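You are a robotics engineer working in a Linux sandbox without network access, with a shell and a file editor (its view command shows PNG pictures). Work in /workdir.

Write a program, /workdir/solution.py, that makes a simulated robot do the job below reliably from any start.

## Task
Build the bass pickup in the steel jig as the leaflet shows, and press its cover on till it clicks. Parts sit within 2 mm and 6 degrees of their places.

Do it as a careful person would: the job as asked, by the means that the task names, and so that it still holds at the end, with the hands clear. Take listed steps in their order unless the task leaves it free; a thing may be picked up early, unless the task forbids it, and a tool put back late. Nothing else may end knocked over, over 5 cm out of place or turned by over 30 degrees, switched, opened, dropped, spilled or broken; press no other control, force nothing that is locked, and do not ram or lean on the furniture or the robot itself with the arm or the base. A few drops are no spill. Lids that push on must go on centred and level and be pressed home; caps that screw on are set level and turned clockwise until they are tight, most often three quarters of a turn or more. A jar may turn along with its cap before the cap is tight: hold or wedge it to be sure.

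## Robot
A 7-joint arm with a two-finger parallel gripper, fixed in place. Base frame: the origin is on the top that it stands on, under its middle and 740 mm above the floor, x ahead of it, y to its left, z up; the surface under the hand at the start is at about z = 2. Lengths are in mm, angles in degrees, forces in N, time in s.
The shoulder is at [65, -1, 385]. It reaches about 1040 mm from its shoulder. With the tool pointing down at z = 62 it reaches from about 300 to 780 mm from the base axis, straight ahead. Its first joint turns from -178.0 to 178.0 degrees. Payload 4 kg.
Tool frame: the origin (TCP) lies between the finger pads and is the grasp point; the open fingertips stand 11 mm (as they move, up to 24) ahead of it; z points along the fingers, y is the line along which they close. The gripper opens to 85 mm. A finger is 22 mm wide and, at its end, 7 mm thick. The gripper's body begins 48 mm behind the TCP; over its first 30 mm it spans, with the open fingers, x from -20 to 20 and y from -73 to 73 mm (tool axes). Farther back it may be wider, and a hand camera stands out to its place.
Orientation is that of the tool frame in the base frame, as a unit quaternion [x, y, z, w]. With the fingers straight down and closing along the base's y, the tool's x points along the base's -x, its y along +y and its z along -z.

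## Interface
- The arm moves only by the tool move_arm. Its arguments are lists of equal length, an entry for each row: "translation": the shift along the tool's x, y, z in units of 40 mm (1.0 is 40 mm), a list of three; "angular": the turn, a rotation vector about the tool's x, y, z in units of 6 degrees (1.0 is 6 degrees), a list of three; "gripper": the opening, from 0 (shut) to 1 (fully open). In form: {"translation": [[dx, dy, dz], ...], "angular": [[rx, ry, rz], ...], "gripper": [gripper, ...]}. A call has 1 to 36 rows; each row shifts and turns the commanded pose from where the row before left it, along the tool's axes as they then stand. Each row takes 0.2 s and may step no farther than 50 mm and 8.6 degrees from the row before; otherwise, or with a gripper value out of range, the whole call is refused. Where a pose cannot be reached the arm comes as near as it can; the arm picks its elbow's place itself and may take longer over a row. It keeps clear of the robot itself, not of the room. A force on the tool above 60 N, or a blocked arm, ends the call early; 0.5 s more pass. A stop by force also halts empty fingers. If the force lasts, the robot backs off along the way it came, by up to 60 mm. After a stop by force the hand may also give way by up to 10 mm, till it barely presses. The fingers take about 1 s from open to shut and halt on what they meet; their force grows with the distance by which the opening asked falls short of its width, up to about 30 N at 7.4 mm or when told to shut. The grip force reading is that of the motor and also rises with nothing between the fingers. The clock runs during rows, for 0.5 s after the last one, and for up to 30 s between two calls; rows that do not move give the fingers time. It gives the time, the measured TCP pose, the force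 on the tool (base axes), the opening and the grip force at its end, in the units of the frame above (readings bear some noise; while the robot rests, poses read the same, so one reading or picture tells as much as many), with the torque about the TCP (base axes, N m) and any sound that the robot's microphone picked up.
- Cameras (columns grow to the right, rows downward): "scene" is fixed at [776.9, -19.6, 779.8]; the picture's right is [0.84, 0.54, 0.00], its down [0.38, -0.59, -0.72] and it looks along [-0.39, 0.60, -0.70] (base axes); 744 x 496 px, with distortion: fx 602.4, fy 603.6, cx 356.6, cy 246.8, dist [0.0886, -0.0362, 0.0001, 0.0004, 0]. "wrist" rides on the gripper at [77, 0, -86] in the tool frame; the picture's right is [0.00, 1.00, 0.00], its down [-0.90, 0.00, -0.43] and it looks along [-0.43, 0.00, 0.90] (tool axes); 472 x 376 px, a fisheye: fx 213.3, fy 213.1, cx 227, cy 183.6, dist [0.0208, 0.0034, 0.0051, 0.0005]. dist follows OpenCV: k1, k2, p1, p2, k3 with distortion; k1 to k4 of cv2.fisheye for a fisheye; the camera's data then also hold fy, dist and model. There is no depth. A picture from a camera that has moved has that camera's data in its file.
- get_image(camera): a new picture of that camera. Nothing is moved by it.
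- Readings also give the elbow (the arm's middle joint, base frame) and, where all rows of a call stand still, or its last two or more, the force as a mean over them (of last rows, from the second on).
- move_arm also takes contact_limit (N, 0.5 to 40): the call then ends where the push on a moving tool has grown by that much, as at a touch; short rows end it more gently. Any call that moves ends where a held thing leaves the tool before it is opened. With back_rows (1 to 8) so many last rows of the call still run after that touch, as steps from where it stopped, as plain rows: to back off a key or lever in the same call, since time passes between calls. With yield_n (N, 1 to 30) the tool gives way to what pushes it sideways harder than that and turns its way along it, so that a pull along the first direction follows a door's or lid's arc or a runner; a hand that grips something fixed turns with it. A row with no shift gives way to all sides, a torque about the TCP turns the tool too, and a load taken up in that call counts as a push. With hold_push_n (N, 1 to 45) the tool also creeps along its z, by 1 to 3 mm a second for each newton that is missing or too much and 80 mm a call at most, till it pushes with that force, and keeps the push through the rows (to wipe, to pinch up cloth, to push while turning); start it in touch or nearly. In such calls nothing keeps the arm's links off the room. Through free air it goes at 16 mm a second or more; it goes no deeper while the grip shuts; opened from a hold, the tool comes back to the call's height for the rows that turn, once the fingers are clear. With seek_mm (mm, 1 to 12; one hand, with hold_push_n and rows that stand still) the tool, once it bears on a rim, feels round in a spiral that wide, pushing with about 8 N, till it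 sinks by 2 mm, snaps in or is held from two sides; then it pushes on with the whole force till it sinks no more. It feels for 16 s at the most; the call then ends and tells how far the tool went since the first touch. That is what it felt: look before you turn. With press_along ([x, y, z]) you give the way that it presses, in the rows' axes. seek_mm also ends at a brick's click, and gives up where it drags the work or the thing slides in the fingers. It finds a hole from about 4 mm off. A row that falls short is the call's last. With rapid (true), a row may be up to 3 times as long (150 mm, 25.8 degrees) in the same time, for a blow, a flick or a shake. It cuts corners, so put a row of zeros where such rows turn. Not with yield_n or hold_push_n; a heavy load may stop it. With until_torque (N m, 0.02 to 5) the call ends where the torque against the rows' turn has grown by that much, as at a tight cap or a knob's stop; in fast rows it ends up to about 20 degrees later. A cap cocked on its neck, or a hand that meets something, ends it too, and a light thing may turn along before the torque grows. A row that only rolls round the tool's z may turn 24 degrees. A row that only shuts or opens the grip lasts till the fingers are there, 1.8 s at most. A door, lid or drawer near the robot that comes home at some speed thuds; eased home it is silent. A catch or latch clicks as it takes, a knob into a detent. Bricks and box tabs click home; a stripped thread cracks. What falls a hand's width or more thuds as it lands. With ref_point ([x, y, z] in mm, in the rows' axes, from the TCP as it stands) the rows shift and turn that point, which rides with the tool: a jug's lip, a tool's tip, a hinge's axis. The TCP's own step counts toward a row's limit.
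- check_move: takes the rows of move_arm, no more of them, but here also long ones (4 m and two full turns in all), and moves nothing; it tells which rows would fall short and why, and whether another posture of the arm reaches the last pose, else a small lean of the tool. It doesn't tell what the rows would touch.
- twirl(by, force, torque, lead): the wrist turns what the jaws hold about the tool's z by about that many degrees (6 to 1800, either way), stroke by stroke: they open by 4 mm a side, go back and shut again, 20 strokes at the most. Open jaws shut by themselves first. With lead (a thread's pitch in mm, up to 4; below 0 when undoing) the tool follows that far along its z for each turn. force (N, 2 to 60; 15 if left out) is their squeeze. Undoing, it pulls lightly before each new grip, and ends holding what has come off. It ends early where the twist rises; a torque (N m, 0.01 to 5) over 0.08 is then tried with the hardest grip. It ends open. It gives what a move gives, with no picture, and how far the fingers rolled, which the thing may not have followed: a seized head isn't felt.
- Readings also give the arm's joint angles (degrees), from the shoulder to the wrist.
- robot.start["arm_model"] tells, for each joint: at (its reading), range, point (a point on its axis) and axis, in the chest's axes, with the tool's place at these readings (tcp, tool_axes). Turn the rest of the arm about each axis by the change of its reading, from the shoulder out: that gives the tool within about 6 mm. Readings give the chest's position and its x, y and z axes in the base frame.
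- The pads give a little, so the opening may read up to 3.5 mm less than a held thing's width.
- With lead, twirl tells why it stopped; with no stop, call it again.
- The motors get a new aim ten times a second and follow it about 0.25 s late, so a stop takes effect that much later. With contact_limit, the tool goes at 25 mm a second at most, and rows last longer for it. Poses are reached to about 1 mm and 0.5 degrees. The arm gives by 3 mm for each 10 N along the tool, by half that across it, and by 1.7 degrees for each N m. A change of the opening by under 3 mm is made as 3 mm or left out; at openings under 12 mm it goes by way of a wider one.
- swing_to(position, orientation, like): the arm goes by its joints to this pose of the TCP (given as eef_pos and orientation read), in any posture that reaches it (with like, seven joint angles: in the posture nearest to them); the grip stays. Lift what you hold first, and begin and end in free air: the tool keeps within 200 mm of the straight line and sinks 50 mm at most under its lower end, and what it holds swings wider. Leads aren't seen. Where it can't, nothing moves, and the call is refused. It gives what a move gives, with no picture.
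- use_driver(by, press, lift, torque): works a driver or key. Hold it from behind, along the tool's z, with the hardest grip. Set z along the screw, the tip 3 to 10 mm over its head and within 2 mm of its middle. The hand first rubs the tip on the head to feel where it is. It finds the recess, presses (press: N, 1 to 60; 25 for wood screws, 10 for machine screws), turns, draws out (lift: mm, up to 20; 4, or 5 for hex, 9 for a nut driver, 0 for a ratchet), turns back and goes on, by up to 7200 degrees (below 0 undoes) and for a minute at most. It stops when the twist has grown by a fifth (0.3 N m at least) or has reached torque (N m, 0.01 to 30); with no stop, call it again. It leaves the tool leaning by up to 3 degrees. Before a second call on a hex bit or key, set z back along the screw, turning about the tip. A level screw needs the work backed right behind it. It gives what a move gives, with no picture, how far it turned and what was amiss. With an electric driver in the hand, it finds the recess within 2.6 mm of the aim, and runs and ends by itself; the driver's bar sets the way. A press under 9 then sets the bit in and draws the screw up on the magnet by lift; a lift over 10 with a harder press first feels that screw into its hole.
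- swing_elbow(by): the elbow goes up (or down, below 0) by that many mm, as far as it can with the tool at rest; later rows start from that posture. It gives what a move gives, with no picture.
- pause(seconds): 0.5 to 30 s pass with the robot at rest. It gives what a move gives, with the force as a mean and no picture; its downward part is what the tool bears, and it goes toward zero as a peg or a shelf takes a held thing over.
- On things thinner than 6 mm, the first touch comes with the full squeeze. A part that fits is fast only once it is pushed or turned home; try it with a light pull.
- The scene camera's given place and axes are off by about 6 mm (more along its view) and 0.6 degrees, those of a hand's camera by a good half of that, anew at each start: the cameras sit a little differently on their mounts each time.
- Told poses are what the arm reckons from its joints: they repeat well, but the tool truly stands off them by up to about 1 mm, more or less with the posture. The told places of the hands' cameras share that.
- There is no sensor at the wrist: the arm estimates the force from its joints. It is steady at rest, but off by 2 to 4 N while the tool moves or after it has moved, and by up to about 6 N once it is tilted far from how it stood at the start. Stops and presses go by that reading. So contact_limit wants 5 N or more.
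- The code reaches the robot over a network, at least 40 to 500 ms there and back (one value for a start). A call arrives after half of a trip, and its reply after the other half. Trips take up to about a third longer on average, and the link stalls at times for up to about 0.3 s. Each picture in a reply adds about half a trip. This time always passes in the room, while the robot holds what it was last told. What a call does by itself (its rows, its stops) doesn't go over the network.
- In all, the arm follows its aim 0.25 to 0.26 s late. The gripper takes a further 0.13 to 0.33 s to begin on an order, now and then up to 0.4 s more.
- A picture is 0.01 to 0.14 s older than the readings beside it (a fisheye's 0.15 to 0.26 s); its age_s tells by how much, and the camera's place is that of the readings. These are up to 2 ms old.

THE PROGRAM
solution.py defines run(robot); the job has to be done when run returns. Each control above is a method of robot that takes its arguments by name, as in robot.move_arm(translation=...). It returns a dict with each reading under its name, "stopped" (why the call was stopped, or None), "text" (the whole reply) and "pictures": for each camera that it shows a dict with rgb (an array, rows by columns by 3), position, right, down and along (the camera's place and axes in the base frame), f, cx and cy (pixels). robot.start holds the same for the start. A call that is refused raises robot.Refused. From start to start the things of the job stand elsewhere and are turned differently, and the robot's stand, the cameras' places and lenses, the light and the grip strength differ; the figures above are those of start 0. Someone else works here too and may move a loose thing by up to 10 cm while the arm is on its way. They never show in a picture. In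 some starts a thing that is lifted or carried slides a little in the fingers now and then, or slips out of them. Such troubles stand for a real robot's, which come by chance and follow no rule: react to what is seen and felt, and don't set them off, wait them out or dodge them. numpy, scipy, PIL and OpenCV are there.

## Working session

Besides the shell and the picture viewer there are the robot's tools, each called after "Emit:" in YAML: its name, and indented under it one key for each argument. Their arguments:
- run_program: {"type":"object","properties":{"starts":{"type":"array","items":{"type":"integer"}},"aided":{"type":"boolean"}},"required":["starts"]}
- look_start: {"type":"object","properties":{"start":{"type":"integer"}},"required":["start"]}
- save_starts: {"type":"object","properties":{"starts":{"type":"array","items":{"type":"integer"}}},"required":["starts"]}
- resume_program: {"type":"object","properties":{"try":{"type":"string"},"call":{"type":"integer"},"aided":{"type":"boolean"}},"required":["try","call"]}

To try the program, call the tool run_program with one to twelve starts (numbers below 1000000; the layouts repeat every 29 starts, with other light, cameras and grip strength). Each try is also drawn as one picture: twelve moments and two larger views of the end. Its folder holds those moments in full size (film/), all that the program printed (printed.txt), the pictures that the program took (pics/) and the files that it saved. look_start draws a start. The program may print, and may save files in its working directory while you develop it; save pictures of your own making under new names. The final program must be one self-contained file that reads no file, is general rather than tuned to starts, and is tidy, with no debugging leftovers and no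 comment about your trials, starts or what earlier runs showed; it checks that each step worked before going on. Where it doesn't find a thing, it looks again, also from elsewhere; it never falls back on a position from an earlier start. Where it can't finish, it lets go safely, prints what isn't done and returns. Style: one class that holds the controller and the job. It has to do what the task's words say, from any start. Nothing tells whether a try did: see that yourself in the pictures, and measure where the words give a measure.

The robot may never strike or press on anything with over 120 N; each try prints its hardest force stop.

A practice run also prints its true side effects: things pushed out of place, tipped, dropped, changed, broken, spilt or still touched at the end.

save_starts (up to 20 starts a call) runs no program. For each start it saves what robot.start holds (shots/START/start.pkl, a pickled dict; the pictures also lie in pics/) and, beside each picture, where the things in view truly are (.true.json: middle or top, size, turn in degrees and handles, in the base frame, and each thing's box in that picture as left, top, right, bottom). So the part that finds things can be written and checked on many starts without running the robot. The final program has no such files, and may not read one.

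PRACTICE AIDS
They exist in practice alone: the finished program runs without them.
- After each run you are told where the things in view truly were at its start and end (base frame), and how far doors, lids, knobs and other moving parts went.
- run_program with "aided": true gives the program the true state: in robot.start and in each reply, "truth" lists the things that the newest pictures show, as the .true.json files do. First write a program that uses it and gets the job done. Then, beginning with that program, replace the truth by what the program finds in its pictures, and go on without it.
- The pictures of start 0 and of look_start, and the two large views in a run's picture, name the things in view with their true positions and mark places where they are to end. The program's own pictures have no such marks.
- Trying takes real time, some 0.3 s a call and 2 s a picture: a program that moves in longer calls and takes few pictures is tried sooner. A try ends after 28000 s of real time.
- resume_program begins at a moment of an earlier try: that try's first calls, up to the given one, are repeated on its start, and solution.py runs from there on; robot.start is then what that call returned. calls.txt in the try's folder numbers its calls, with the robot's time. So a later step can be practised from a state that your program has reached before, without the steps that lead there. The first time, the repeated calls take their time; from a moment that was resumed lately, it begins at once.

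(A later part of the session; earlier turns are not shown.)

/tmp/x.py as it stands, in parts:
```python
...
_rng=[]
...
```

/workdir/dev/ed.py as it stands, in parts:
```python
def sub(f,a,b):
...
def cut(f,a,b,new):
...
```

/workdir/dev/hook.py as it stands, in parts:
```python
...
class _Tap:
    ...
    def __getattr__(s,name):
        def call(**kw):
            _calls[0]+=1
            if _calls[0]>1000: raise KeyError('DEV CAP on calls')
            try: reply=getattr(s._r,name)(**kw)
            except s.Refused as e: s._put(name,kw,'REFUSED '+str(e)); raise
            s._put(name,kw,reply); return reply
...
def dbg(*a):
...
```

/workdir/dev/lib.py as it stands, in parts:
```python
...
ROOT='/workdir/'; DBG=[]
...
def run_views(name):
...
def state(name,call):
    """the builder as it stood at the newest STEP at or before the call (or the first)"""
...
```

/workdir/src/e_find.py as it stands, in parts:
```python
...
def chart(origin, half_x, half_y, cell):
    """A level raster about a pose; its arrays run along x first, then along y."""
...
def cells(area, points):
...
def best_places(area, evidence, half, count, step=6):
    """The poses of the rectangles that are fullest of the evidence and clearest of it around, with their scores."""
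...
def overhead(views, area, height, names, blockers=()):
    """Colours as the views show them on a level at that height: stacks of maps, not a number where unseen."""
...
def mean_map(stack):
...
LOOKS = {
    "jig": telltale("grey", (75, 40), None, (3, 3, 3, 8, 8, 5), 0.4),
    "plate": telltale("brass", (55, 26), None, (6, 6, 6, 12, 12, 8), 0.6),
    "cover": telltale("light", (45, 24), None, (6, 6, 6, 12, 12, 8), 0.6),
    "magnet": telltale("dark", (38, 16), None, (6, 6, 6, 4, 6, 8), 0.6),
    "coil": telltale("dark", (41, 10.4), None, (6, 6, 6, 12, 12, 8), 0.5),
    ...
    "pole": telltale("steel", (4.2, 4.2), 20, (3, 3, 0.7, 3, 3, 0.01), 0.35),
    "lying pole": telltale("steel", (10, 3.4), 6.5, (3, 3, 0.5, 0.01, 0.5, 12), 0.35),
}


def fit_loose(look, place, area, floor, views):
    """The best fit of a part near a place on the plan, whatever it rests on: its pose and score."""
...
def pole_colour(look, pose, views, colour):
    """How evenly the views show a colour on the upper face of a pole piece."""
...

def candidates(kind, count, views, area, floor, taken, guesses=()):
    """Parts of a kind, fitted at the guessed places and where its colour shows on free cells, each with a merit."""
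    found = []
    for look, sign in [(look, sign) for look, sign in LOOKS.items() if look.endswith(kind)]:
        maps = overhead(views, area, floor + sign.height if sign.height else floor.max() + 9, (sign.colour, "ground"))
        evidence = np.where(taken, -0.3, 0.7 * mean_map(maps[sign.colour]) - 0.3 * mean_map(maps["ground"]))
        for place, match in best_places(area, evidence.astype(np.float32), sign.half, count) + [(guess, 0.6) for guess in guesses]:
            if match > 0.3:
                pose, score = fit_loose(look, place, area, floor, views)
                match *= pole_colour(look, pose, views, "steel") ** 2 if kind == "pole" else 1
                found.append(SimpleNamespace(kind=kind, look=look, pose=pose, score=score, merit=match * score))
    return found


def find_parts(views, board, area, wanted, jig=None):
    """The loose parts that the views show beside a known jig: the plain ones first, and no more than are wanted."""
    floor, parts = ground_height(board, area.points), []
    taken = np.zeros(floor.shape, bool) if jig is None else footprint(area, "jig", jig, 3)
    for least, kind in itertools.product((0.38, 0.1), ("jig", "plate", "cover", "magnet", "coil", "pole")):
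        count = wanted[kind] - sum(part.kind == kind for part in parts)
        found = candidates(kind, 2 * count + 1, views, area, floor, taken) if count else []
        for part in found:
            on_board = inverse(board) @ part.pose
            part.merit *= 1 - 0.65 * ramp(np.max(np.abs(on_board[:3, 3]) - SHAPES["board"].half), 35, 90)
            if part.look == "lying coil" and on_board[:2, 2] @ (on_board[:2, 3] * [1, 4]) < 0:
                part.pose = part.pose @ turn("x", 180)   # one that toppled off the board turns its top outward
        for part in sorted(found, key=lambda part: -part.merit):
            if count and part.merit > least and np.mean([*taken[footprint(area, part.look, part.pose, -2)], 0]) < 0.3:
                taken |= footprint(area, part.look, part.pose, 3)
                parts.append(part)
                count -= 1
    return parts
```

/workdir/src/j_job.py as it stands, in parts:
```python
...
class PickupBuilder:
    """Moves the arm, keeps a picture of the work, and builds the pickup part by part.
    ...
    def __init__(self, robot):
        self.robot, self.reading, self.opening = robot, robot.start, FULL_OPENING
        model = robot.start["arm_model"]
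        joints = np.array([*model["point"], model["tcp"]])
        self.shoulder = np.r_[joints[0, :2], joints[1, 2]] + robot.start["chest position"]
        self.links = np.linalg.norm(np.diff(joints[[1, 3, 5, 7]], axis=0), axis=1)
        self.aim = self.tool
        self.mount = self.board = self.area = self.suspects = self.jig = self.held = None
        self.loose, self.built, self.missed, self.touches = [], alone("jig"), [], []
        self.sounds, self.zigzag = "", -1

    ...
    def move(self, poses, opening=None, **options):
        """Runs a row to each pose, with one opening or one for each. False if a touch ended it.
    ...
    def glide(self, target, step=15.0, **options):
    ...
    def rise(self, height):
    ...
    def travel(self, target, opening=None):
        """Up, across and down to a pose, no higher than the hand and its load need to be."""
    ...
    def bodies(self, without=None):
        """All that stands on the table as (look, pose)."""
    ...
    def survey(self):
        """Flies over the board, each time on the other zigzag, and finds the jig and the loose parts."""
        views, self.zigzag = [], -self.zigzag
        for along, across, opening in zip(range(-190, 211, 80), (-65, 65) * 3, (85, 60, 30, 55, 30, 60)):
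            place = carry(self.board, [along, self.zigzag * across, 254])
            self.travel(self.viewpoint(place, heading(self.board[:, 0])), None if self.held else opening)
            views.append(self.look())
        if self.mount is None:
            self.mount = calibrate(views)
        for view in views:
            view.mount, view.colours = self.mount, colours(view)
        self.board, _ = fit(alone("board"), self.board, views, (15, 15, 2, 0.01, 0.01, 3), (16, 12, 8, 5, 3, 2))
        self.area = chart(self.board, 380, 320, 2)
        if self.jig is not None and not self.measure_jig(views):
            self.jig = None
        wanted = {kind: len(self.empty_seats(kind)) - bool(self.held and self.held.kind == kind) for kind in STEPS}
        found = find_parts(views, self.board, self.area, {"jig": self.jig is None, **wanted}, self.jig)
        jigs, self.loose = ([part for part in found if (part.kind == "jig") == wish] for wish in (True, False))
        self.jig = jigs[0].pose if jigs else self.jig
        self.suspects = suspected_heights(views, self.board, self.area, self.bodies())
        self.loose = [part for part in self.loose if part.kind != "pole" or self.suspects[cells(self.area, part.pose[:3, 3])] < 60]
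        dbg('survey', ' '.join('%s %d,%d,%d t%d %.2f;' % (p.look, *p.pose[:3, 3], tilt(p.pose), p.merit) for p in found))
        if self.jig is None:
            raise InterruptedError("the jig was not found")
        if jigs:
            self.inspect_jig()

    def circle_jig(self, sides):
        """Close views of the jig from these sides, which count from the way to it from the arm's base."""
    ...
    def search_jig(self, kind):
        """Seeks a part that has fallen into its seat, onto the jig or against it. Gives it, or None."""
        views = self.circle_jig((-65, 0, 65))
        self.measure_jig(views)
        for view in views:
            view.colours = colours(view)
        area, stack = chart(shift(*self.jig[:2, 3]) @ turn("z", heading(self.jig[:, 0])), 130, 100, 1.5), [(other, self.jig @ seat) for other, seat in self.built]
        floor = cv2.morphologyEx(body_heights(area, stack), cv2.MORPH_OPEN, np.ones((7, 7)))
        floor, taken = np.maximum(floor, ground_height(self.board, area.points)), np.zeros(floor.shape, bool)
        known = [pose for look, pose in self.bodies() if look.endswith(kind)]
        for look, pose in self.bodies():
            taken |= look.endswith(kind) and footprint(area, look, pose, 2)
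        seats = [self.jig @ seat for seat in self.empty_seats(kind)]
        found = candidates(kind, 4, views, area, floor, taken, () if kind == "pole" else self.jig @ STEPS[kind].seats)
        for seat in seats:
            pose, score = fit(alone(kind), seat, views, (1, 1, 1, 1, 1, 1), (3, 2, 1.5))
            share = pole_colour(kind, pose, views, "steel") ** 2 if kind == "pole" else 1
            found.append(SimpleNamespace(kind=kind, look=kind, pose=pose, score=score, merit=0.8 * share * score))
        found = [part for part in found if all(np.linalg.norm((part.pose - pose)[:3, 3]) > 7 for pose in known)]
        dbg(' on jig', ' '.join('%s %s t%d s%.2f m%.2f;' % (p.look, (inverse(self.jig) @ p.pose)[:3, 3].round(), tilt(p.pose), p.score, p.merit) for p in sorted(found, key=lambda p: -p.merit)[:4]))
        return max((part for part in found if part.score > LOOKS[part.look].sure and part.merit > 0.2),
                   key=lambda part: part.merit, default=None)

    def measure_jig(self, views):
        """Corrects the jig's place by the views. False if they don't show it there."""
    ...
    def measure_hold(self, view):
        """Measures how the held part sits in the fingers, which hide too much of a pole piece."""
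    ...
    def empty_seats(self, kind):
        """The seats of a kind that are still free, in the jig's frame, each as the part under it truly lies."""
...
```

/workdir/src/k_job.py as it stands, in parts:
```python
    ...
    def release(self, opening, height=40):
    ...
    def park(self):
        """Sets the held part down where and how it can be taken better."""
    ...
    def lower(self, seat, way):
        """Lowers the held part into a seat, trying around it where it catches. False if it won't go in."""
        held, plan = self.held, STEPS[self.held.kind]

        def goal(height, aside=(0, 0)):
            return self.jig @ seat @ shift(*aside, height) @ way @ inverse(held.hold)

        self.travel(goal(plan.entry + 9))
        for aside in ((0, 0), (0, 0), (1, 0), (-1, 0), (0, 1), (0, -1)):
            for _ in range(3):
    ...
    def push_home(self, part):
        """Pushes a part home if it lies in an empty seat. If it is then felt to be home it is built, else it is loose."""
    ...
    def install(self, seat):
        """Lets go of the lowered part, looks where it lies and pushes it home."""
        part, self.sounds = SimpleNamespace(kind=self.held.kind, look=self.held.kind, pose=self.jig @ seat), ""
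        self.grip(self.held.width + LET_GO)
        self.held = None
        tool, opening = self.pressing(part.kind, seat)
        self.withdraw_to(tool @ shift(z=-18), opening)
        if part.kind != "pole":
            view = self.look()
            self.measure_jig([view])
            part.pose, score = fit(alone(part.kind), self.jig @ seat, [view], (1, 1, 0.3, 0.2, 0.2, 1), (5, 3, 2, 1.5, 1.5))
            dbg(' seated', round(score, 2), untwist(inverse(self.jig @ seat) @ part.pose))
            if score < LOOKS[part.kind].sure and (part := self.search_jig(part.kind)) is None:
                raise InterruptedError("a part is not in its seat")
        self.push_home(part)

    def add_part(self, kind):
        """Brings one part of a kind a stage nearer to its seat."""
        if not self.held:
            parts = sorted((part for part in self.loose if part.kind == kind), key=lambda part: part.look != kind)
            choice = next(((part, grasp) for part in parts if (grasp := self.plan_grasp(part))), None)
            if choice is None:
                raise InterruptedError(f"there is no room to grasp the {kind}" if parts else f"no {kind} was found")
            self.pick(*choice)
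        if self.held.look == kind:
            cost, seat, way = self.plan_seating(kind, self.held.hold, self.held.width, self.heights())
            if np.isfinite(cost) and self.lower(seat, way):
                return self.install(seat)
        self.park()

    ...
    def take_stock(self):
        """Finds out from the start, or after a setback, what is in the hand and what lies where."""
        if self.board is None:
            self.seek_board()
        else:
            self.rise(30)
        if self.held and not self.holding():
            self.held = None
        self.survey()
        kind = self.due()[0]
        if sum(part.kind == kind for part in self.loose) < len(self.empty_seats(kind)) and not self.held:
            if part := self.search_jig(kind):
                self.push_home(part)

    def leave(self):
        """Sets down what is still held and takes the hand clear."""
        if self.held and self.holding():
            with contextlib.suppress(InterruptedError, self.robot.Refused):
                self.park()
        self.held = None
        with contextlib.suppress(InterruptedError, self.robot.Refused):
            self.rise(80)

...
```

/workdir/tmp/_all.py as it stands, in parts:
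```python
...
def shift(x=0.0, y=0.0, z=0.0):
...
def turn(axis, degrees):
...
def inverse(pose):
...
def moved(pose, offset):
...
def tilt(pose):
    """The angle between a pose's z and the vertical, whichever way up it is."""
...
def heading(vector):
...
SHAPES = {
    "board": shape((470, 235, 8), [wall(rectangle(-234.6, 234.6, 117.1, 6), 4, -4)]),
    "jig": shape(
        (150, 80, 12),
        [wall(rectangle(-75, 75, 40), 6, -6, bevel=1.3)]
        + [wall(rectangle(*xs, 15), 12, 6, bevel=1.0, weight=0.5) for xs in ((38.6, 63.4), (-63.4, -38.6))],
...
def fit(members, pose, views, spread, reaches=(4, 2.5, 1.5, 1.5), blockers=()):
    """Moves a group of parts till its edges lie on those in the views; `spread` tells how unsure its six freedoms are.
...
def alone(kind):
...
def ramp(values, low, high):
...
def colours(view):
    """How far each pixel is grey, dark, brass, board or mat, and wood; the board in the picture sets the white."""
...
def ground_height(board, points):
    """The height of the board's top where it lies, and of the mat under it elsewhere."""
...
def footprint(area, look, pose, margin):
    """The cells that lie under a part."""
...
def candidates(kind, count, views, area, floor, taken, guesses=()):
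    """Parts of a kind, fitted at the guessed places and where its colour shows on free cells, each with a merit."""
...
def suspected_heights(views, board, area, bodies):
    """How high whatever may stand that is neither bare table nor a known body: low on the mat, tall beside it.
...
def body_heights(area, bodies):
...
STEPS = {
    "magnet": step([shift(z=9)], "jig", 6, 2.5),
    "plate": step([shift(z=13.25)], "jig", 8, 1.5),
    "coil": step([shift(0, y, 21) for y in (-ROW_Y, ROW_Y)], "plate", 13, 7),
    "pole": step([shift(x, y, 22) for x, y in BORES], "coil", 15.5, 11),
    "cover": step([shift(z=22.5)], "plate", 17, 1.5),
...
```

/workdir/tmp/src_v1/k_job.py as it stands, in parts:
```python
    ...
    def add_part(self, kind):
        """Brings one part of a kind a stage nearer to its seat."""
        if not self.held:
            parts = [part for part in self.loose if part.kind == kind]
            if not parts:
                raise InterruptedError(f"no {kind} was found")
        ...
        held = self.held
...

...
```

View /workdir/tmp/b.png

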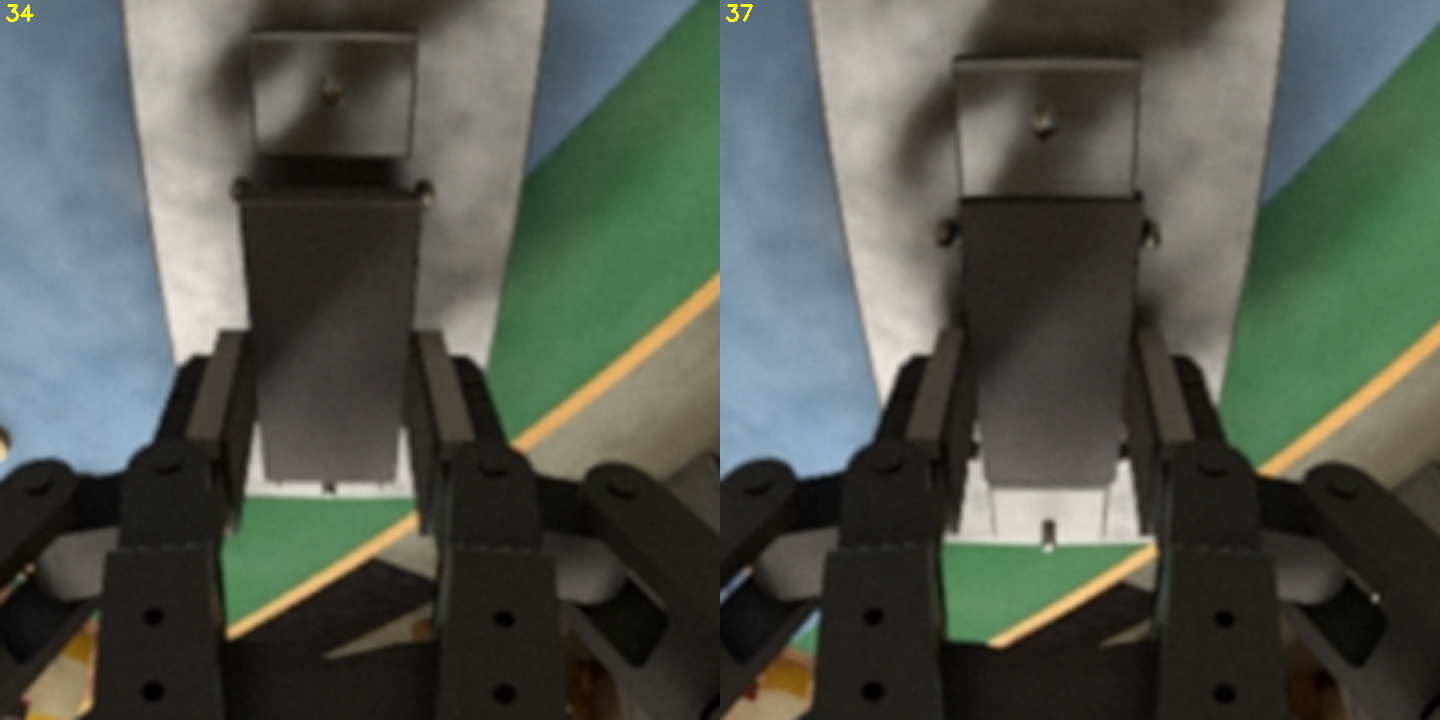

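View /workdir/tmp/a.png

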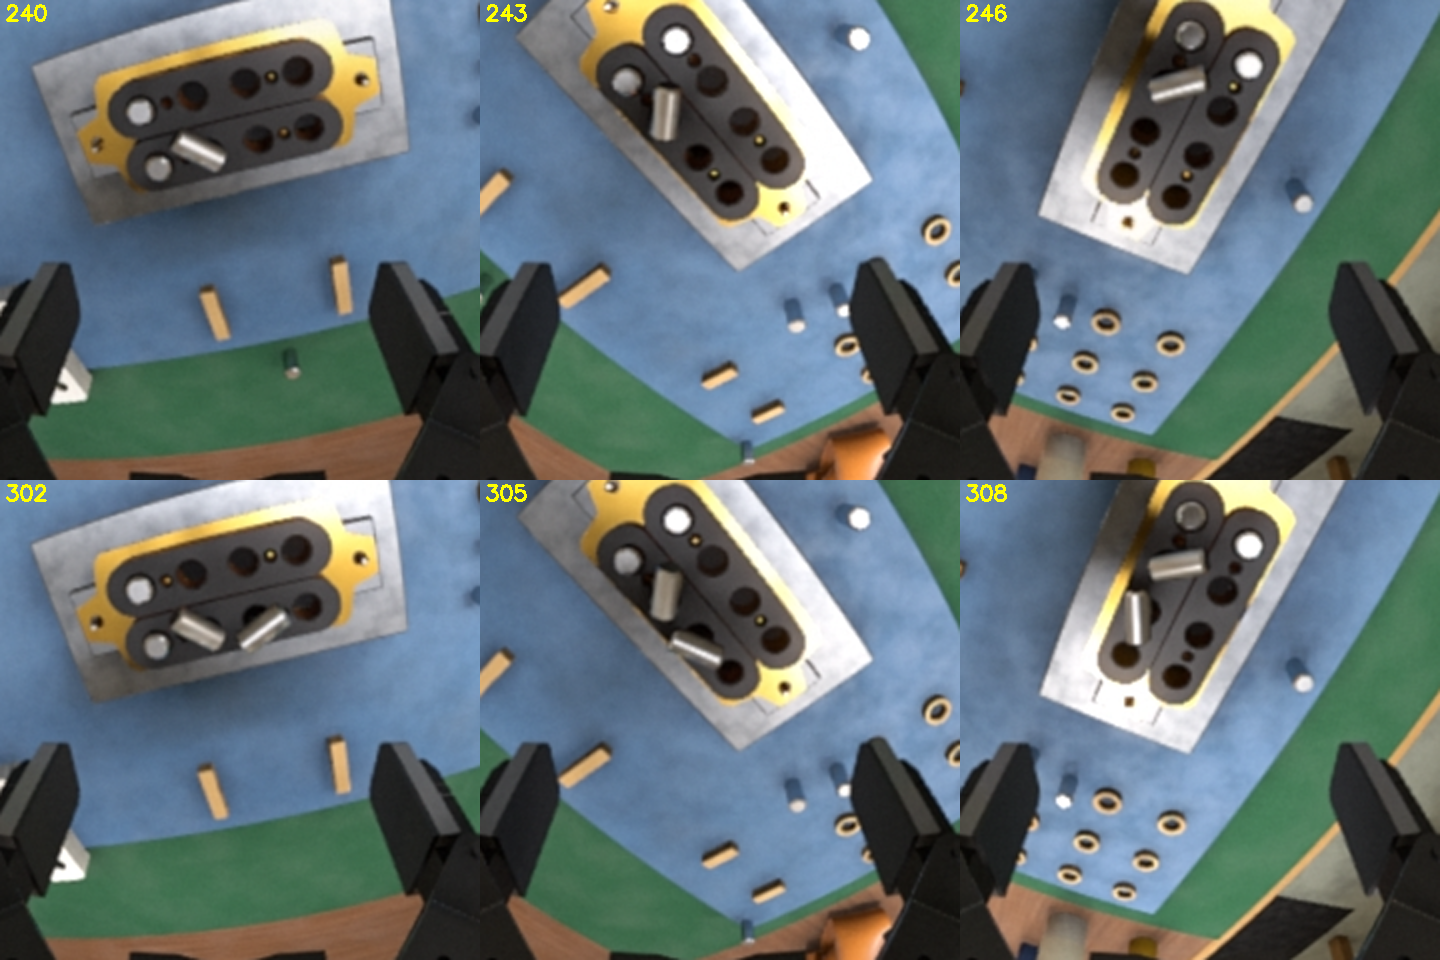

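```bash
cd /workdir/dev; cat ed.py; grep -h " hold " ../runs/01[5-9]*/dbg.txt | awk '{print $3}' | sort -n | head -30 | tr '\n' ' '; echo; python - <<'E'
import glob,re
import numpy as np
for f in sorted(glob.glob('/workdir/runs/01[0-9]*/dbg.txt')):
    kind=None
    for l in open(f):
        if 'STEP' in l: kind=l.split()[2]
        m=re.match(r'(\d+)\s+hold (\S+) \[(.*)\]',l)
        if m:
            v=np.array(m[3].split(),float)
            if np.abs(v[:3]).max()>2.5 or np.abs(v[3:]).max()>5 or float(m[2])<0.6: print(f.split('/')[-2],kind,l.strip())
E
```

```text
def sub(f,a,b):
    f='/workdir/src/'+f; s=open(f).read(); assert s.count(a)==1,(f,s.count(a),a); open(f,'w').write(s.replace(a,b))
def cut(f,a,b,new):
    p='/workdir/src/'+f; s=open(p).read(); i=s.index(a); k=s.index(b,i) if b else len(s); open(p,'w').write(s[:i]+new+s[k:])
0.49 0.53 0.56 0.56 0.57 0.57 0.57 0.58 0.59 0.6 0.6 0.61 0.61 0.61 0.61 0.61 0.61 0.62 0.63 0.63 0.64 0.64 0.64 0.65 0.65 0.65 0.65 0.65 0.65 0.65 
013_start30 pole 89  hold 0.53 [ 0.04  0.29  0.18 -0.14  0.16 -0.  ]
013_start30 pole 91  hold 0.37 [-0.92  0.15  0.25 -0.3   0.06 -0.  ]
013_start30 pole 94  hold 0.39 [ 0.45  0.37  0.15 -0.19  0.   -0.  ]
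013_start30 pole 105  hold 0.24 [-0.4  -0.12  0.14  0.12 -0.01  0.  ]
013_start30 pole 107  hold 0.34 [-0.27 -0.18  0.03  0.09  0.01 -0.  ]
013_start30 pole 110  hold 0.36 [ 0.17  0.08 -0.06  0.14 -0.08  0.  ]
013_start30 pole 121  hold 0.49 [-0.61  0.12  0.7   0.12 -0.35  0.  ]
013_start30 pole 123  hold 0.36 [-0.68 -0.17  0.66  0.14 -0.25 -0.  ]
013_start30 pole 126  hold 0.45 [-0.07 -0.09  0.05  0.06  0.07  0.  ]
013_start30 pole 137  hold 0.36 [-0.07  0.08  0.03 -0.1   0.03 -0.  ]
013_start30 pole 139  hold 0.36 [0.53 0.3  0.38 0.09 0.04 0.  ]
013_start30 pole 142  hold 0.34 [ 0.44 -0.21  0.01 -0.01  0.03 -0.  ]
013_start30 pole 153  hold 0.53 [ 0.23  0.26  0.06  0.06 -0.02 -0.  ]
013_start30 pole 155  hold 0.39 [ 0.11  0.24  0.09  0.08  0.06 -0.  ]
013_start30 pole 158  hold 0.2 [ 0.11 -0.02 -0.07  0.07 -0.07  0.  ]
013_start30 pole 169  hold 0.5 [-0.08  0.12  0.07 -0.06  0.11 -0.  ]
013_start30 pole 171  hold 0.26 [-0.33  0.4   0.21 -0.23 -0.01  0.  ]
013_start30 pole 174  hold 0.49 [ 0.5   0.14  0.17 -0.19  0.03 -0.  ]
013_start30 pole 185  hold 0.46 [-0.34  0.6   0.34 -0.28 -0.25  0.  ]
013_start30 pole 187  hold 0.46 [-0.38  0.65  0.37 -0.28 -0.22 -0.  ]
013_start30 pole 190  hold 0.34 [-0.62 -0.25  0.24  0.03 -0.37  0.  ]
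013_start30 pole 212  hold 0.3 [-0.04 -0.13  0.08 -0.06  0.04  0.  ]
013_start30 pole 214  hold 0.34 [-0.25 -0.25  0.22  0.04 -0.03  0.  ]
013_start30 pole 217  hold 0.3 [ 0.52 -0.56  0.14  0.09 -0.15 -0.  ]
013_start44 pole 124  hold 0.42 [-0.07  0.13  0.09 -0.07  0.01 -0.  ]
013_start44 pole 126  hold 0.38 [ 0.45  0.09  0.03  0.09 -0.24  0.  ]
013_start44 pole 129  hold 0.3 [ 0.16  0.13  0.08 -0.06 -0.05  0.  ]
013_start44 pole 131  hold 0.33 [ 0.36  0.14  0.07  0.06 -0.24  0.  ]
013_start44 pole 134  hold 0.31 [ 0.22  0.13  0.07 -0.09 -0.03 -0.  ]
013_start44 pole 145  hold 0.51 [ 0.38 -0.1   0.1   0.   -0.03 -0.  ]
013_start44 pole 147  hold 0.42 [ 0.33 -0.03  0.11  0.03 -0.1   0.  ]
013_start44 pole 150  hold 0.52 [ 0.31 -0.07  0.09  0.01 -0.01  0.  ]
013_start44 pole 152  hold 0.52 [ 0.27  0.07  0.13 -0.   -0.1   0.  ]
013_start44 pole 155  hold 0.5 [ 0.24  0.02  0.1   0.01 -0.06 -0.  ]
013_start44 pole 157  hold 0.47 [ 0.29 -0.    0.12 -0.02 -0.01 -0.  ]
013_start44 pole 160  hold 0.52 [ 0.28  0.06  0.14  0.04 -0.01  0.  ]
013_start44 pole 162  hold 0.54 [ 0.28 -0.    0.11  0.04 -0.04  0.  ]
013_start44 pole 165  hold 0.53 [ 0.26 -0.04  0.08 -0.01 -0.05  0.  ]
013_start44 pole 167  hold 0.49 [ 0.25  0.02  0.1  -0.   -0.1  -0.  ]
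013_start44 pole 170  hold 0.52 [ 0.27 -0.01  0.11 -0.03  0.    0.  ]
013_start44 pole 172  hold 0.48 [ 0.26 -0.02  0.09  0.01 -0.07  0.  ]
013_start44 pole 175  hold 0.47 [ 0.23  0.04  0.1   0.01 -0.05  0.  ]
013_start44 pole 177  hold 0.48 [ 0.31  0.02  0.13  0.02 -0.01  0.  ]
013_start44 pole 180  hold 0.51 [ 0.27 -0.01  0.1  -0.06 -0.04 -0.  ]
013_start44 pole 182  hold 0.52 [ 0.25 -0.04  0.08  0.04 -0.09 -0.  ]
013_start44 pole 185  hold 0.48 [ 0.29  0.02  0.12 -0.01 -0.09 -0.  ]
013_start44 pole 200  hold 0.49 [ 0.21  0.09  0.13 -0.03  0.   -0.  ]
013_start44 pole 202  hold 0.46 [ 0.15  0.12  0.11  0.06 -0.06  0.  ]
013_start44 pole 205  hold 0.4 [ 0.1   0.09  0.08  0.02 -0.05 -0.  ]
013_start44 pole 207  hold 0.45 [ 0.17  0.08  0.1   0.01 -0.02  0.  ]
013_start44 pole 210  hold 0.43 [ 0.08 -0.01  0.02  0.1  -0.04  0.  ]
013_start44 pole 212  hold 0.47 [ 0.21  0.09  0.12  0.04 -0.02  0.  ]
013_start44 pole 215  hold 0.4 [ 0.08 -0.02  0.02  0.06 -0.03  0.  ]
013_start44 pole 217  hold 0.45 [ 0.18  0.06  0.1   0.05  0.   -0.  ]
013_start44 pole 220  hold 0.4 [ 0.11  0.09  0.08  0.02 -0.    0.  ]
013_start44 pole 222  hold 0.44 [ 0.18  0.09  0.11  0.    0.   -0.  ]
013_start44 pole 225  hold 0.35 [0.1  0.06 0.07 0.03 0.01 0.  ]
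013_start44 pole 227  hold 0.46 [ 0.17  0.08  0.1   0.01 -0.01  0.  ]
013_start44 pole 230  hold 0.4 [ 0.06  0.06  0.05  0.02 -0.02 -0.  ]
013_start44 pole 232  hold 0.45 [ 0.18  0.05  0.1  -0.01 -0.   -0.  ]
013_start44 pole 235  hold 0.38 [ 0.06  0.01  0.02  0.04 -0.04  0.  ]
013_start44 pole 237  hold 0.46 [0.18 0.01 0.08 0.05 0.02 0.  ]
013_start44 pole 240  hold 0.38 [ 0.05 -0.01  0.01  0.07 -0.03 -0.  ]
013_start44 pole 255  hold 0.34 [0.22 0.49 0.3  0.07 0.04 0.  ]
013_start44 pole 257  hold 0.25 [ 0.22 -0.03  0.07 -0.03 -0.02 -0.  ]
013_start44 pole 260  hold 0.28 [ 0.23  0.16  0.16  0.06 -0.02  0.  ]
013_start44 pole 262  hold 0.28 [ 0.14 -0.08  0.02 -0.04 -0.04 -0.  ]
013_start44 pole 265  hold 0.27 [ 0.41  0.18  0.24  0.   -0.07 -0.  ]
013_start44 pole 267  hold 0.2 [ 0.27 -0.15  0.03 -0.06 -0.09  0.  ]
013_start44 pole 270  hold 0.28 [ 0.33  0.16  0.2   0.04 -0.04 -0.  ]
013_start44 pole 272  hold 0.27 [ 0.24 -0.02  0.09 -0.04 -0.03 -0.  ]
013_start44 pole 275  hold 0.3 [ 0.34  0.11  0.18  0.03 -0.08  0.  ]
013_start44 pole 277  hold 0.37 [ 0.25 -0.06  0.07 -0.05 -0.06 -0.  ]
013_start44 pole 280  hold 0.25 [ 0.38  0.08  0.18  0.02 -0.06  0.  ]
013_start44 pole 282  hold 0.19 [ 0.17 -0.04  0.05 -0.04 -0.04  0.  ]
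013_start44 pole 285  hold 0.3 [ 0.34  0.04  0.15  0.   -0.04 -0.  ]
013_start44 pole 287  hold 0.28 [ 0.3  -0.17  0.04 -0.09 -0.09  0.  ]
013_start44 pole 290  hold 0.27 [ 0.19  0.01  0.08  0.01 -0.01  0.  ]
013_start44 pole 292  hold 0.36 [ 0.19 -0.09  0.04 -0.05 -0.09  0.  ]
013_start44 pole 295  hold 0.31 [ 0.31  0.09  0.16 -0.01 -0.03  0.  ]
016_start79 coil 177  hold 0.57 [-0.42  0.08  0.15  0.3  -0.55 -0.03]
016_start84 magnet 26  hold 0.58 [-0.01  0.29 -0.08  0.03 -2.67 -0.08]
016_start84 coil 52  hold 0.68 [-1.09  0.07  0.6   0.57 -5.34  0.4 ]
016_start84 coil 107  hold 0.49 [ 0.45 -0.    0.13 -0.91  2.76 -0.33]
016_start84 cover 232  hold 0.56 [ 0.    0.04 -0.93  2.1  -1.46  0.04]
017_start71 coil 74  hold 0.57 [-0.13 -0.1   0.05  0.33 -0.43  0.09]
017_start79 coil 53  hold 0.73 [-1.75  0.05  3.06  0.    1.01  0.39]
019_start62 coil 137  hold 0.66 [-1.51  0.2   1.45  0.69 -5.62  0.48]
019_start63 magnet 37  hold 0.69 [ -2.04   1.09  -5.77  -4.96 -10.46  -1.82]
019_start64 coil 70  hold 0.59 [ 0.23 -0.04  0.07 -0.04 -0.11 -0.08]
019_start64 coil 119  hold 0.56 [-0.62  0.08  0.64 -0.02 -2.16  0.11]
019_start64 coil 122  hold 0.53 [ 0.4  -0.19 -0.79  0.44  1.14 -0.11]
019_start64 coil 125  hold 0.57 [ 0.24  0.26 -0.35  0.31  0.91  0.64]
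```

```bash
cd /workdir/dev; cat tfind.py; cat > tfalse.py <<'E'
from lib import *
import multiprocessing as mp
def one(a):
    name=a
    try: j=state(name,0)
    except Exception as e: return name,str(e)
    V=run_views(name); vs=[V[c] for c in sorted(V)][:6]
    for v in vs: v.colours=colours(v)
    floor=ground_height(j.board,j.area.points); taken=footprint(j.area,'jig',j.jig,3)
    for p in j.loose: taken|=footprint(j.area,p.look,p.pose,3)
    out=[]
    for kind in STEPS:
        found=candidates(kind,3,vs,j.area,floor,taken)
        for part in found:
            on_board=inverse(j.board)@part.pose
            part.merit*=1-0.65*ramp(np.max(np.abs(on_board[:3,3])-SHAPES['board'].half),35,90)
        found=[p for p in found if np.mean([*taken[footprint(j.area,p.look,p.pose,-2)],0])<0.3]
        b=max(found,key=lambda p:p.merit,default=None)
        out.append('%s %.2f/%.2f'%(b.look,b.merit,b.score) if b else kind+' -')
    return name,' | '.join(out)
if __name__=='__main__':
    names=[d.split('/')[-1] for d in sorted(glob.glob(ROOT+'runs/01[5-9]*'))]
    with mp.Pool(2) as p:
        for r in p.imap(one,names): print(*r,flush=True)
E
OMP_NUM_THREADS=1 python tfalse.py
```

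```text
from lib import *
import time
np.set_printoptions(precision=1,suppress=True,linewidth=200)
stats={}; done=set()
for s,vs in surveys(list(map(int,sys.argv[1:]))):
    if s in done: continue
    done.add(s); t0=time.time(); L=layout(s); B0=true_board(L); DBG.clear()
    for v in vs: v.colours=colours(v); v.held=[]
    st=pickle.load(open(ROOT+f'shots/{s%29}/start.pkl','rb')); b=find_board(list(st['pictures'].values()))
    b,sc=fit(alone('board'),b,vs,np.array([15,15,2,.01,.01,3]),(16,12,8,5,3,2))
    area=chart(b,380,320,2); off=b[:3,3]-B0[:3,3]
    parts=find_parts(vs,b,area,dict(jig=1,plate=1,cover=1,magnet=1,coil=2,pole=8))
    out=''
    for p in parts:
        T=min((t for t in L if NAMES.get(t['name'])==p.kind),key=lambda t:np.linalg.norm(t['centre']-p.pose[:3,3]))
        e=(p.pose@shift(z={'jig':7,'plate':4.5}.get(p.kind,0)))[:3,3]-T['centre']-off; tl=tilt(p.pose) if p.look!='lying pole' else 90; et=tl-min(T['tilt'],180-T['tilt'])
        bad=np.linalg.norm(e)>3.5 or abs(et)>7
        if bad: out+=' BAD %s %s %.0f/%d m%.2f s%.2f|'%(p.look,e,tl,T['tilt'],p.merit,p.score)
        else: stats.setdefault(p.look,[]).append([*e,et,p.merit*10,p.score*10])
    if out or len(parts)<14: print(s,len(parts),out,round(time.time()-t0),flush=True)
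for k,v in stats.items(): v=np.array(v); print(k,len(v),'mean',v.mean(0),'sd',v.std(0),'min merit',v[:,4].min().round(1))
015_start58 magnet 0.17/0.43 | plate 0.03/0.24 | coil 0.20/0.45 | lying pole 0.08/0.47 | cover 0.03/0.23
015_start65 magnet 0.12/0.48 | plate 0.04/0.29 | coil 0.24/0.46 | lying pole 0.09/0.46 | cover 0.05/0.36
016_start60 magnet 0.28/0.70 | plate 0.04/0.30 | coil 0.25/0.49 | lying pole 0.37/0.44 | cover 0.11/0.65
016_start69 magnet 0.17/0.46 | plate - | coil 0.23/0.47 | lying pole 0.28/0.46 | cover 0.01/0.11
016_start71 magnet 0.21/0.58 | plate 0.03/0.25 | coil 0.24/0.43 | lying pole 0.17/0.41 | cover 0.02/0.14
016_start74 magnet 0.17/0.48 | plate 0.04/0.29 | coil 0.27/0.48 | lying pole 0.14/0.43 | cover 0.10/0.68
016_start75 magnet 0.28/0.76 | plate 0.03/0.28 | coil 0.25/0.50 | pole 0.07/0.43 | cover 0.02/0.16
016_start76 magnet 0.25/0.78 | plate 0.04/0.29 | coil 0.21/0.62 | lying pole 0.10/0.51 | cover 0.05/0.46
016_start79 magnet 0.17/0.44 | plate 0.03/0.24 | coil 0.23/0.44 | lying pole 0.12/0.44 | cover 0.12/0.70
016_start84 magnet 0.23/0.64 | plate 0.02/0.22 | coil 0.22/0.42 | lying pole 0.20/0.44 | cover 0.08/0.68
017_start71 magnet 0.21/0.58 | plate 0.04/0.25 | coil 0.25/0.44 | lying pole 0.19/0.50 | cover 0.02/0.14
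017_start74 magnet 0.16/0.45 | plate 0.03/0.29 | coil 0.28/0.51 | lying pole 0.13/0.43 | cover 0.10/0.70
017_start76 magnet 0.25/0.81 | plate 0.03/0.28 | coil 0.24/0.76 | lying pole 0.11/0.55 | cover 0.06/0.49
017_start79 magnet 0.20/0.52 | plate 0.03/0.27 | coil 0.23/0.46 | lying pole 0.10/0.36 | cover 0.12/0.71
018_start76 max() iterable argument is empty
019_start61 magnet 0.19/0.53 | plate 0.04/0.27 | coil 0.23/0.45 | lying pole 0.30/0.36 | cover 0.13/0.72
019_start62 magnet 0.21/0.81 | plate 0.03/0.28 | coil 0.23/0.44 | lying pole 0.13/0.42 | cover 0.07/0.57
Still running in the background as job /tmp/bash_jobs.1000/58a24e86f2e5 (pid 6172).
```

```bash
cd /workdir/dev; cp -r ../src ../tmp/src_v3; python - <<'E'
from ed import *
cut('e_find.py','def candidates(',None,'''def candidates(kind, count, views, area, floor, taken, guesses=()):
    """Parts of a kind, fitted at the guessed places and where its colour shows on free cells, each with a merit."""
    found = []
    for look, sign in [(look, sign) for look, sign in LOOKS.items() if look.endswith(kind)]:
        maps = overhead(views, area, floor + sign.height if sign.height else floor.max() + 9, (sign.colour, "ground"))
        evidence = np.where(taken, -0.3, 0.7 * mean_map(maps[sign.colour]) - 0.3 * mean_map(maps["ground"]))
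        places = best_places(area, evidence.astype(np.float32), sign.half, count)
        for place, match in places + [(guess, 0.6) for guess in guesses]:
            if match > 0.3:
                pose, score = fit_loose(look, place, area, floor, views)
                match *= pole_colour(look, pose, views, "steel") ** 2 if kind == "pole" else 1
                found.append(SimpleNamespace(kind=kind, look=look, pose=pose, score=score, merit=match * score))
    return found


def choose(found, count, least, area, taken, ghosts):
    """The best of the candidates that overlap nothing taken, whose cells are then taken too.

    A candidate counts less for each ghost near it: a place where a part was sought in vain.
    """
    for part in found:
        reach = 1.5 * SHAPES[part.look].half.max()
        part.merit *= 0.7 ** sum(np.linalg.norm(ghost - part.pose[:3, 3]) < reach for ghost in ghosts)
    chosen = []
    for part in sorted(found, key=lambda part: -part.merit):
        overlap = np.mean([*taken[footprint(area, part.look, part.pose, -2)], 0])
        if len(chosen) < count and part.merit > least and overlap < 0.3:
            taken |= footprint(area, part.look, part.pose, 3)
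            chosen.append(part)
    return chosen


def find_parts(views, board, area, wanted, jig, ghosts):
    """The loose parts that the views show beside a known jig: the plain ones first, and no more than are wanted."""
    floor, parts = ground_height(board, area.points), []
    taken = np.zeros(floor.shape, bool) if jig is None else footprint(area, "jig", jig, 3)
    for least, kind in itertools.product((PLAIN, 0.1), ("jig", "plate", "cover", "magnet", "coil", "pole")):
        count = wanted[kind] - sum(part.kind == kind for part in parts)
        found = candidates(kind, 2 * count + 3, views, area, floor, taken) if count else []
        for part in found:
            on_board = inverse(board) @ part.pose
            part.merit *= 1 - 0.65 * ramp(np.max(np.abs(on_board[:3, 3]) - SHAPES["board"].half), 35, 90)
            if part.look == "lying coil" and on_board[:2, 2] @ (on_board[:2, 3] * [1, 4]) < 0:
                part.pose = part.pose @ turn("x", 180)   # one that toppled off the board turns its top outward
        parts += choose(found, count, least, area, taken, ghosts)
    return parts
''')
sub('e_find.py','''(3, 3, 0.5, 0.01, 0.5, 12), 0.35),
}
''','''(3, 3, 0.5, 0.01, 0.5, 12), 0.35),
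}
PLAIN, DOUBTFUL = 0.52, 0.3   # merits above which a find is trusted, and below which it is a last resort
''')
sub('j_job.py','''self.loose, self.built, self.missed, self.touches = [], alone("jig"), [], []''','''self.loose, self.built, self.missed, self.ghosts, self.touches = [], alone("jig"), [], [], []''')
cut('j_job.py','''        found = find_parts(views''','''        dbg('survey\'''','''        found = find_parts(views, self.board, self.area, {"jig": self.jig is None, **wanted}, self.jig, self.ghosts)
        found.sort(key=lambda part: (part.merit < DOUBTFUL, part.look != part.kind))
        jigs, self.loose = ([part for part in found if (part.kind == "jig") == wish] for wish in (True, False))
        self.jig = jigs[0].pose if jigs else self.jig
        self.suspects = suspected_heights(views, self.board, self.area, self.bodies())
        self.loose = [part for part in self.loose
                      if part.merit > PLAIN or self.suspects[cells(self.area, part.pose[:3, 3])] < 60]
''')
cut('j_job.py','    def search_jig(','    def measure_jig(','''    def search_jig(self, kind):
        """Seeks the parts of a kind that have fallen into a seat, onto the jig or against it."""
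        views = self.circle_jig((-65, 0, 65))
        self.measure_jig(views)
        return self.fallen_parts(kind, views)

    def fallen_parts(self, kind, views):
        for view in views:
            view.colours = colours(view)
        area = chart(shift(*self.jig[:2, 3]) @ turn("z", heading(self.jig[:, 0])), 130, 100, 1.5)
        stack = [(look, self.jig @ seat) for look, seat in self.built]
        floor = cv2.morphologyEx(body_heights(area, stack), cv2.MORPH_OPEN, np.ones((7, 7)))
        floor, taken = np.maximum(floor, ground_height(self.board, area.points)), np.zeros(floor.shape, bool)
        for look, pose in self.bodies():
            taken |= look.endswith(kind) and footprint(area, look, pose, 2)
        if kind == "pole":
            steel = footprint(area, "jig", self.jig, 1) & (body_heights(area, stack[1:]) < 0)
            found = candidates(kind, 8, views, area, floor, taken | steel)
        else:
            found = candidates(kind, 4, views, area, floor, taken, self.jig @ STEPS[kind].seats)
        for seat in self.empty_seats(kind):
            pose, score = fit(alone(kind), self.jig @ seat, views, (1, 1, 1, 1, 1, 1), (3, 2, 1.5))
            share = pole_colour(kind, pose, views, "steel") ** 2 if kind == "pole" else 1
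            found.append(SimpleNamespace(kind=kind, look=kind, pose=pose, score=score, merit=0.8 * share * score))
        dbg(' on jig', ' '.join('%s %s t%d s%.2f m%.2f;' % (p.look, (inverse(self.jig) @ p.pose)[:3, 3].round(), tilt(p.pose), p.score, p.merit) for p in sorted(found, key=lambda p: -p.merit)[:5]))
        found = [part for part in found if part.score > LOOKS[part.look].sure]
        return choose(found, len(self.empty_seats(kind)), 0.2, area, taken, self.ghosts)

''')
sub('j_job.py','''    def measure_hold(self, view):''','''    def measure_hold(self, view, good):''')
sub('j_job.py','''(4, 1, 4, 6, 10, 3))''','''(4, 1, 4, 6, 10, 3), good=good)''')
sub('j_job.py','''        if score < sign.sure:
''','''        if score < sign.sure:
            self.ghosts.append(part.pose[:3, 3])
''')
sub('k_job.py','''            self.missed.append(grasp.tool)
            self.release(grasp.opening)''','''            self.missed.append(grasp.tool)
            self.ghosts.append(part.pose[:3, 3])
            self.release(grasp.opening)''')
sub('k_job.py','''                self.measure_hold(view)
''','''                self.measure_hold(view, 0.65)
''')
sub('k_job.py','''self.measure_hold(self.look())''','''self.measure_hold(self.look(), 0.45)''')
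sub('k_job.py','''            self.glide(goal(plan.entry + 9), 5)
        return False
''','''            self.glide(goal(plan.entry + 9), 5)
            if lying[2, 3] > plan.entry + 2.5:
                break
        self.park()
        raise InterruptedError(f"the {held.kind} would not go in")
''')
sub('k_job.py','''False if it won't go in."""''','''False if the fingers are in the way."""''')
sub('k_job.py','''            if score < LOOKS[part.kind].sure and (part := self.search_jig(part.kind)) is None:
                raise InterruptedError("a part is not in its seat")
''','''            if score < LOOKS[part.kind].sure:
                if not (found := self.search_jig(part.kind)):
                    raise InterruptedError(f"the {part.kind} is not in its seat")
                part = found[0]
''')
sub('k_job.py','''            parts = sorted((part for part in self.loose if part.kind == kind), key=lambda part: part.look != kind)
''','''            parts = [part for part in self.loose if part.kind == kind]
''')
cut('k_job.py','''        if sum(part.kind == kind for part in self.loose)''','    def leave','''        plain = sum(part.kind == kind and part.merit > PLAIN for part in self.loose)
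        if plain < len(self.empty_seats(kind)) and not self.held:
            for part in reversed(self.search_jig(kind)):
                self.push_home(part)

''')
E
cat > x_drop.py <<'E'
_lower=PickupBuilder.lower
_dropped=[]
def _drop(self,seat,way):
    if self.held.kind!='pole' or len(_dropped)>=_N: return _lower(self,seat,way)
    rng=np.random.default_rng(int(self.reading['clock']*10))
    xy=rng.uniform(-1,1,2)*(55,32); goal=self.jig@shift(*xy,22+15.5+rng.uniform(12,25))@way@inverse(self.held.hold)
    self.travel(goal); v=np.r_[rng.normal(size=2)*6,0]
    self.move([moved(goal,v*k) for k in (-.5,-1,-.5,0,.5,1)],[0,14,14,14,14,14]) if False else None
    self.held=None
    self.move([moved(goal,v*k) for k in (.3,.6,.9,1.2,1.5,1.8)],20); self.rise(30)
    _dropped.append(1); self.circle_jig((-65,0,65)); dbg('DROPPED',xy)
    if len(_dropped)>=_N: raise InterruptedError('dropped all')
    raise _Next()
class _Next(Exception): pass
_add=PickupBuilder.add_part
def _add2(self,kind):
    try: _add(self,kind)
    except _Next: pass
PickupBuilder.lower=_drop; PickupBuilder.add_part=_add2
E
cd ..; (echo "_N=5"; cat dev/x_drop.py) > /tmp/x.py; sed -i 's/_calls\[0\]>1000/_calls[0]>800/' dev/hook.py; python build.py dev /tmp/x.py
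```

```text
dev 1451 lines
```

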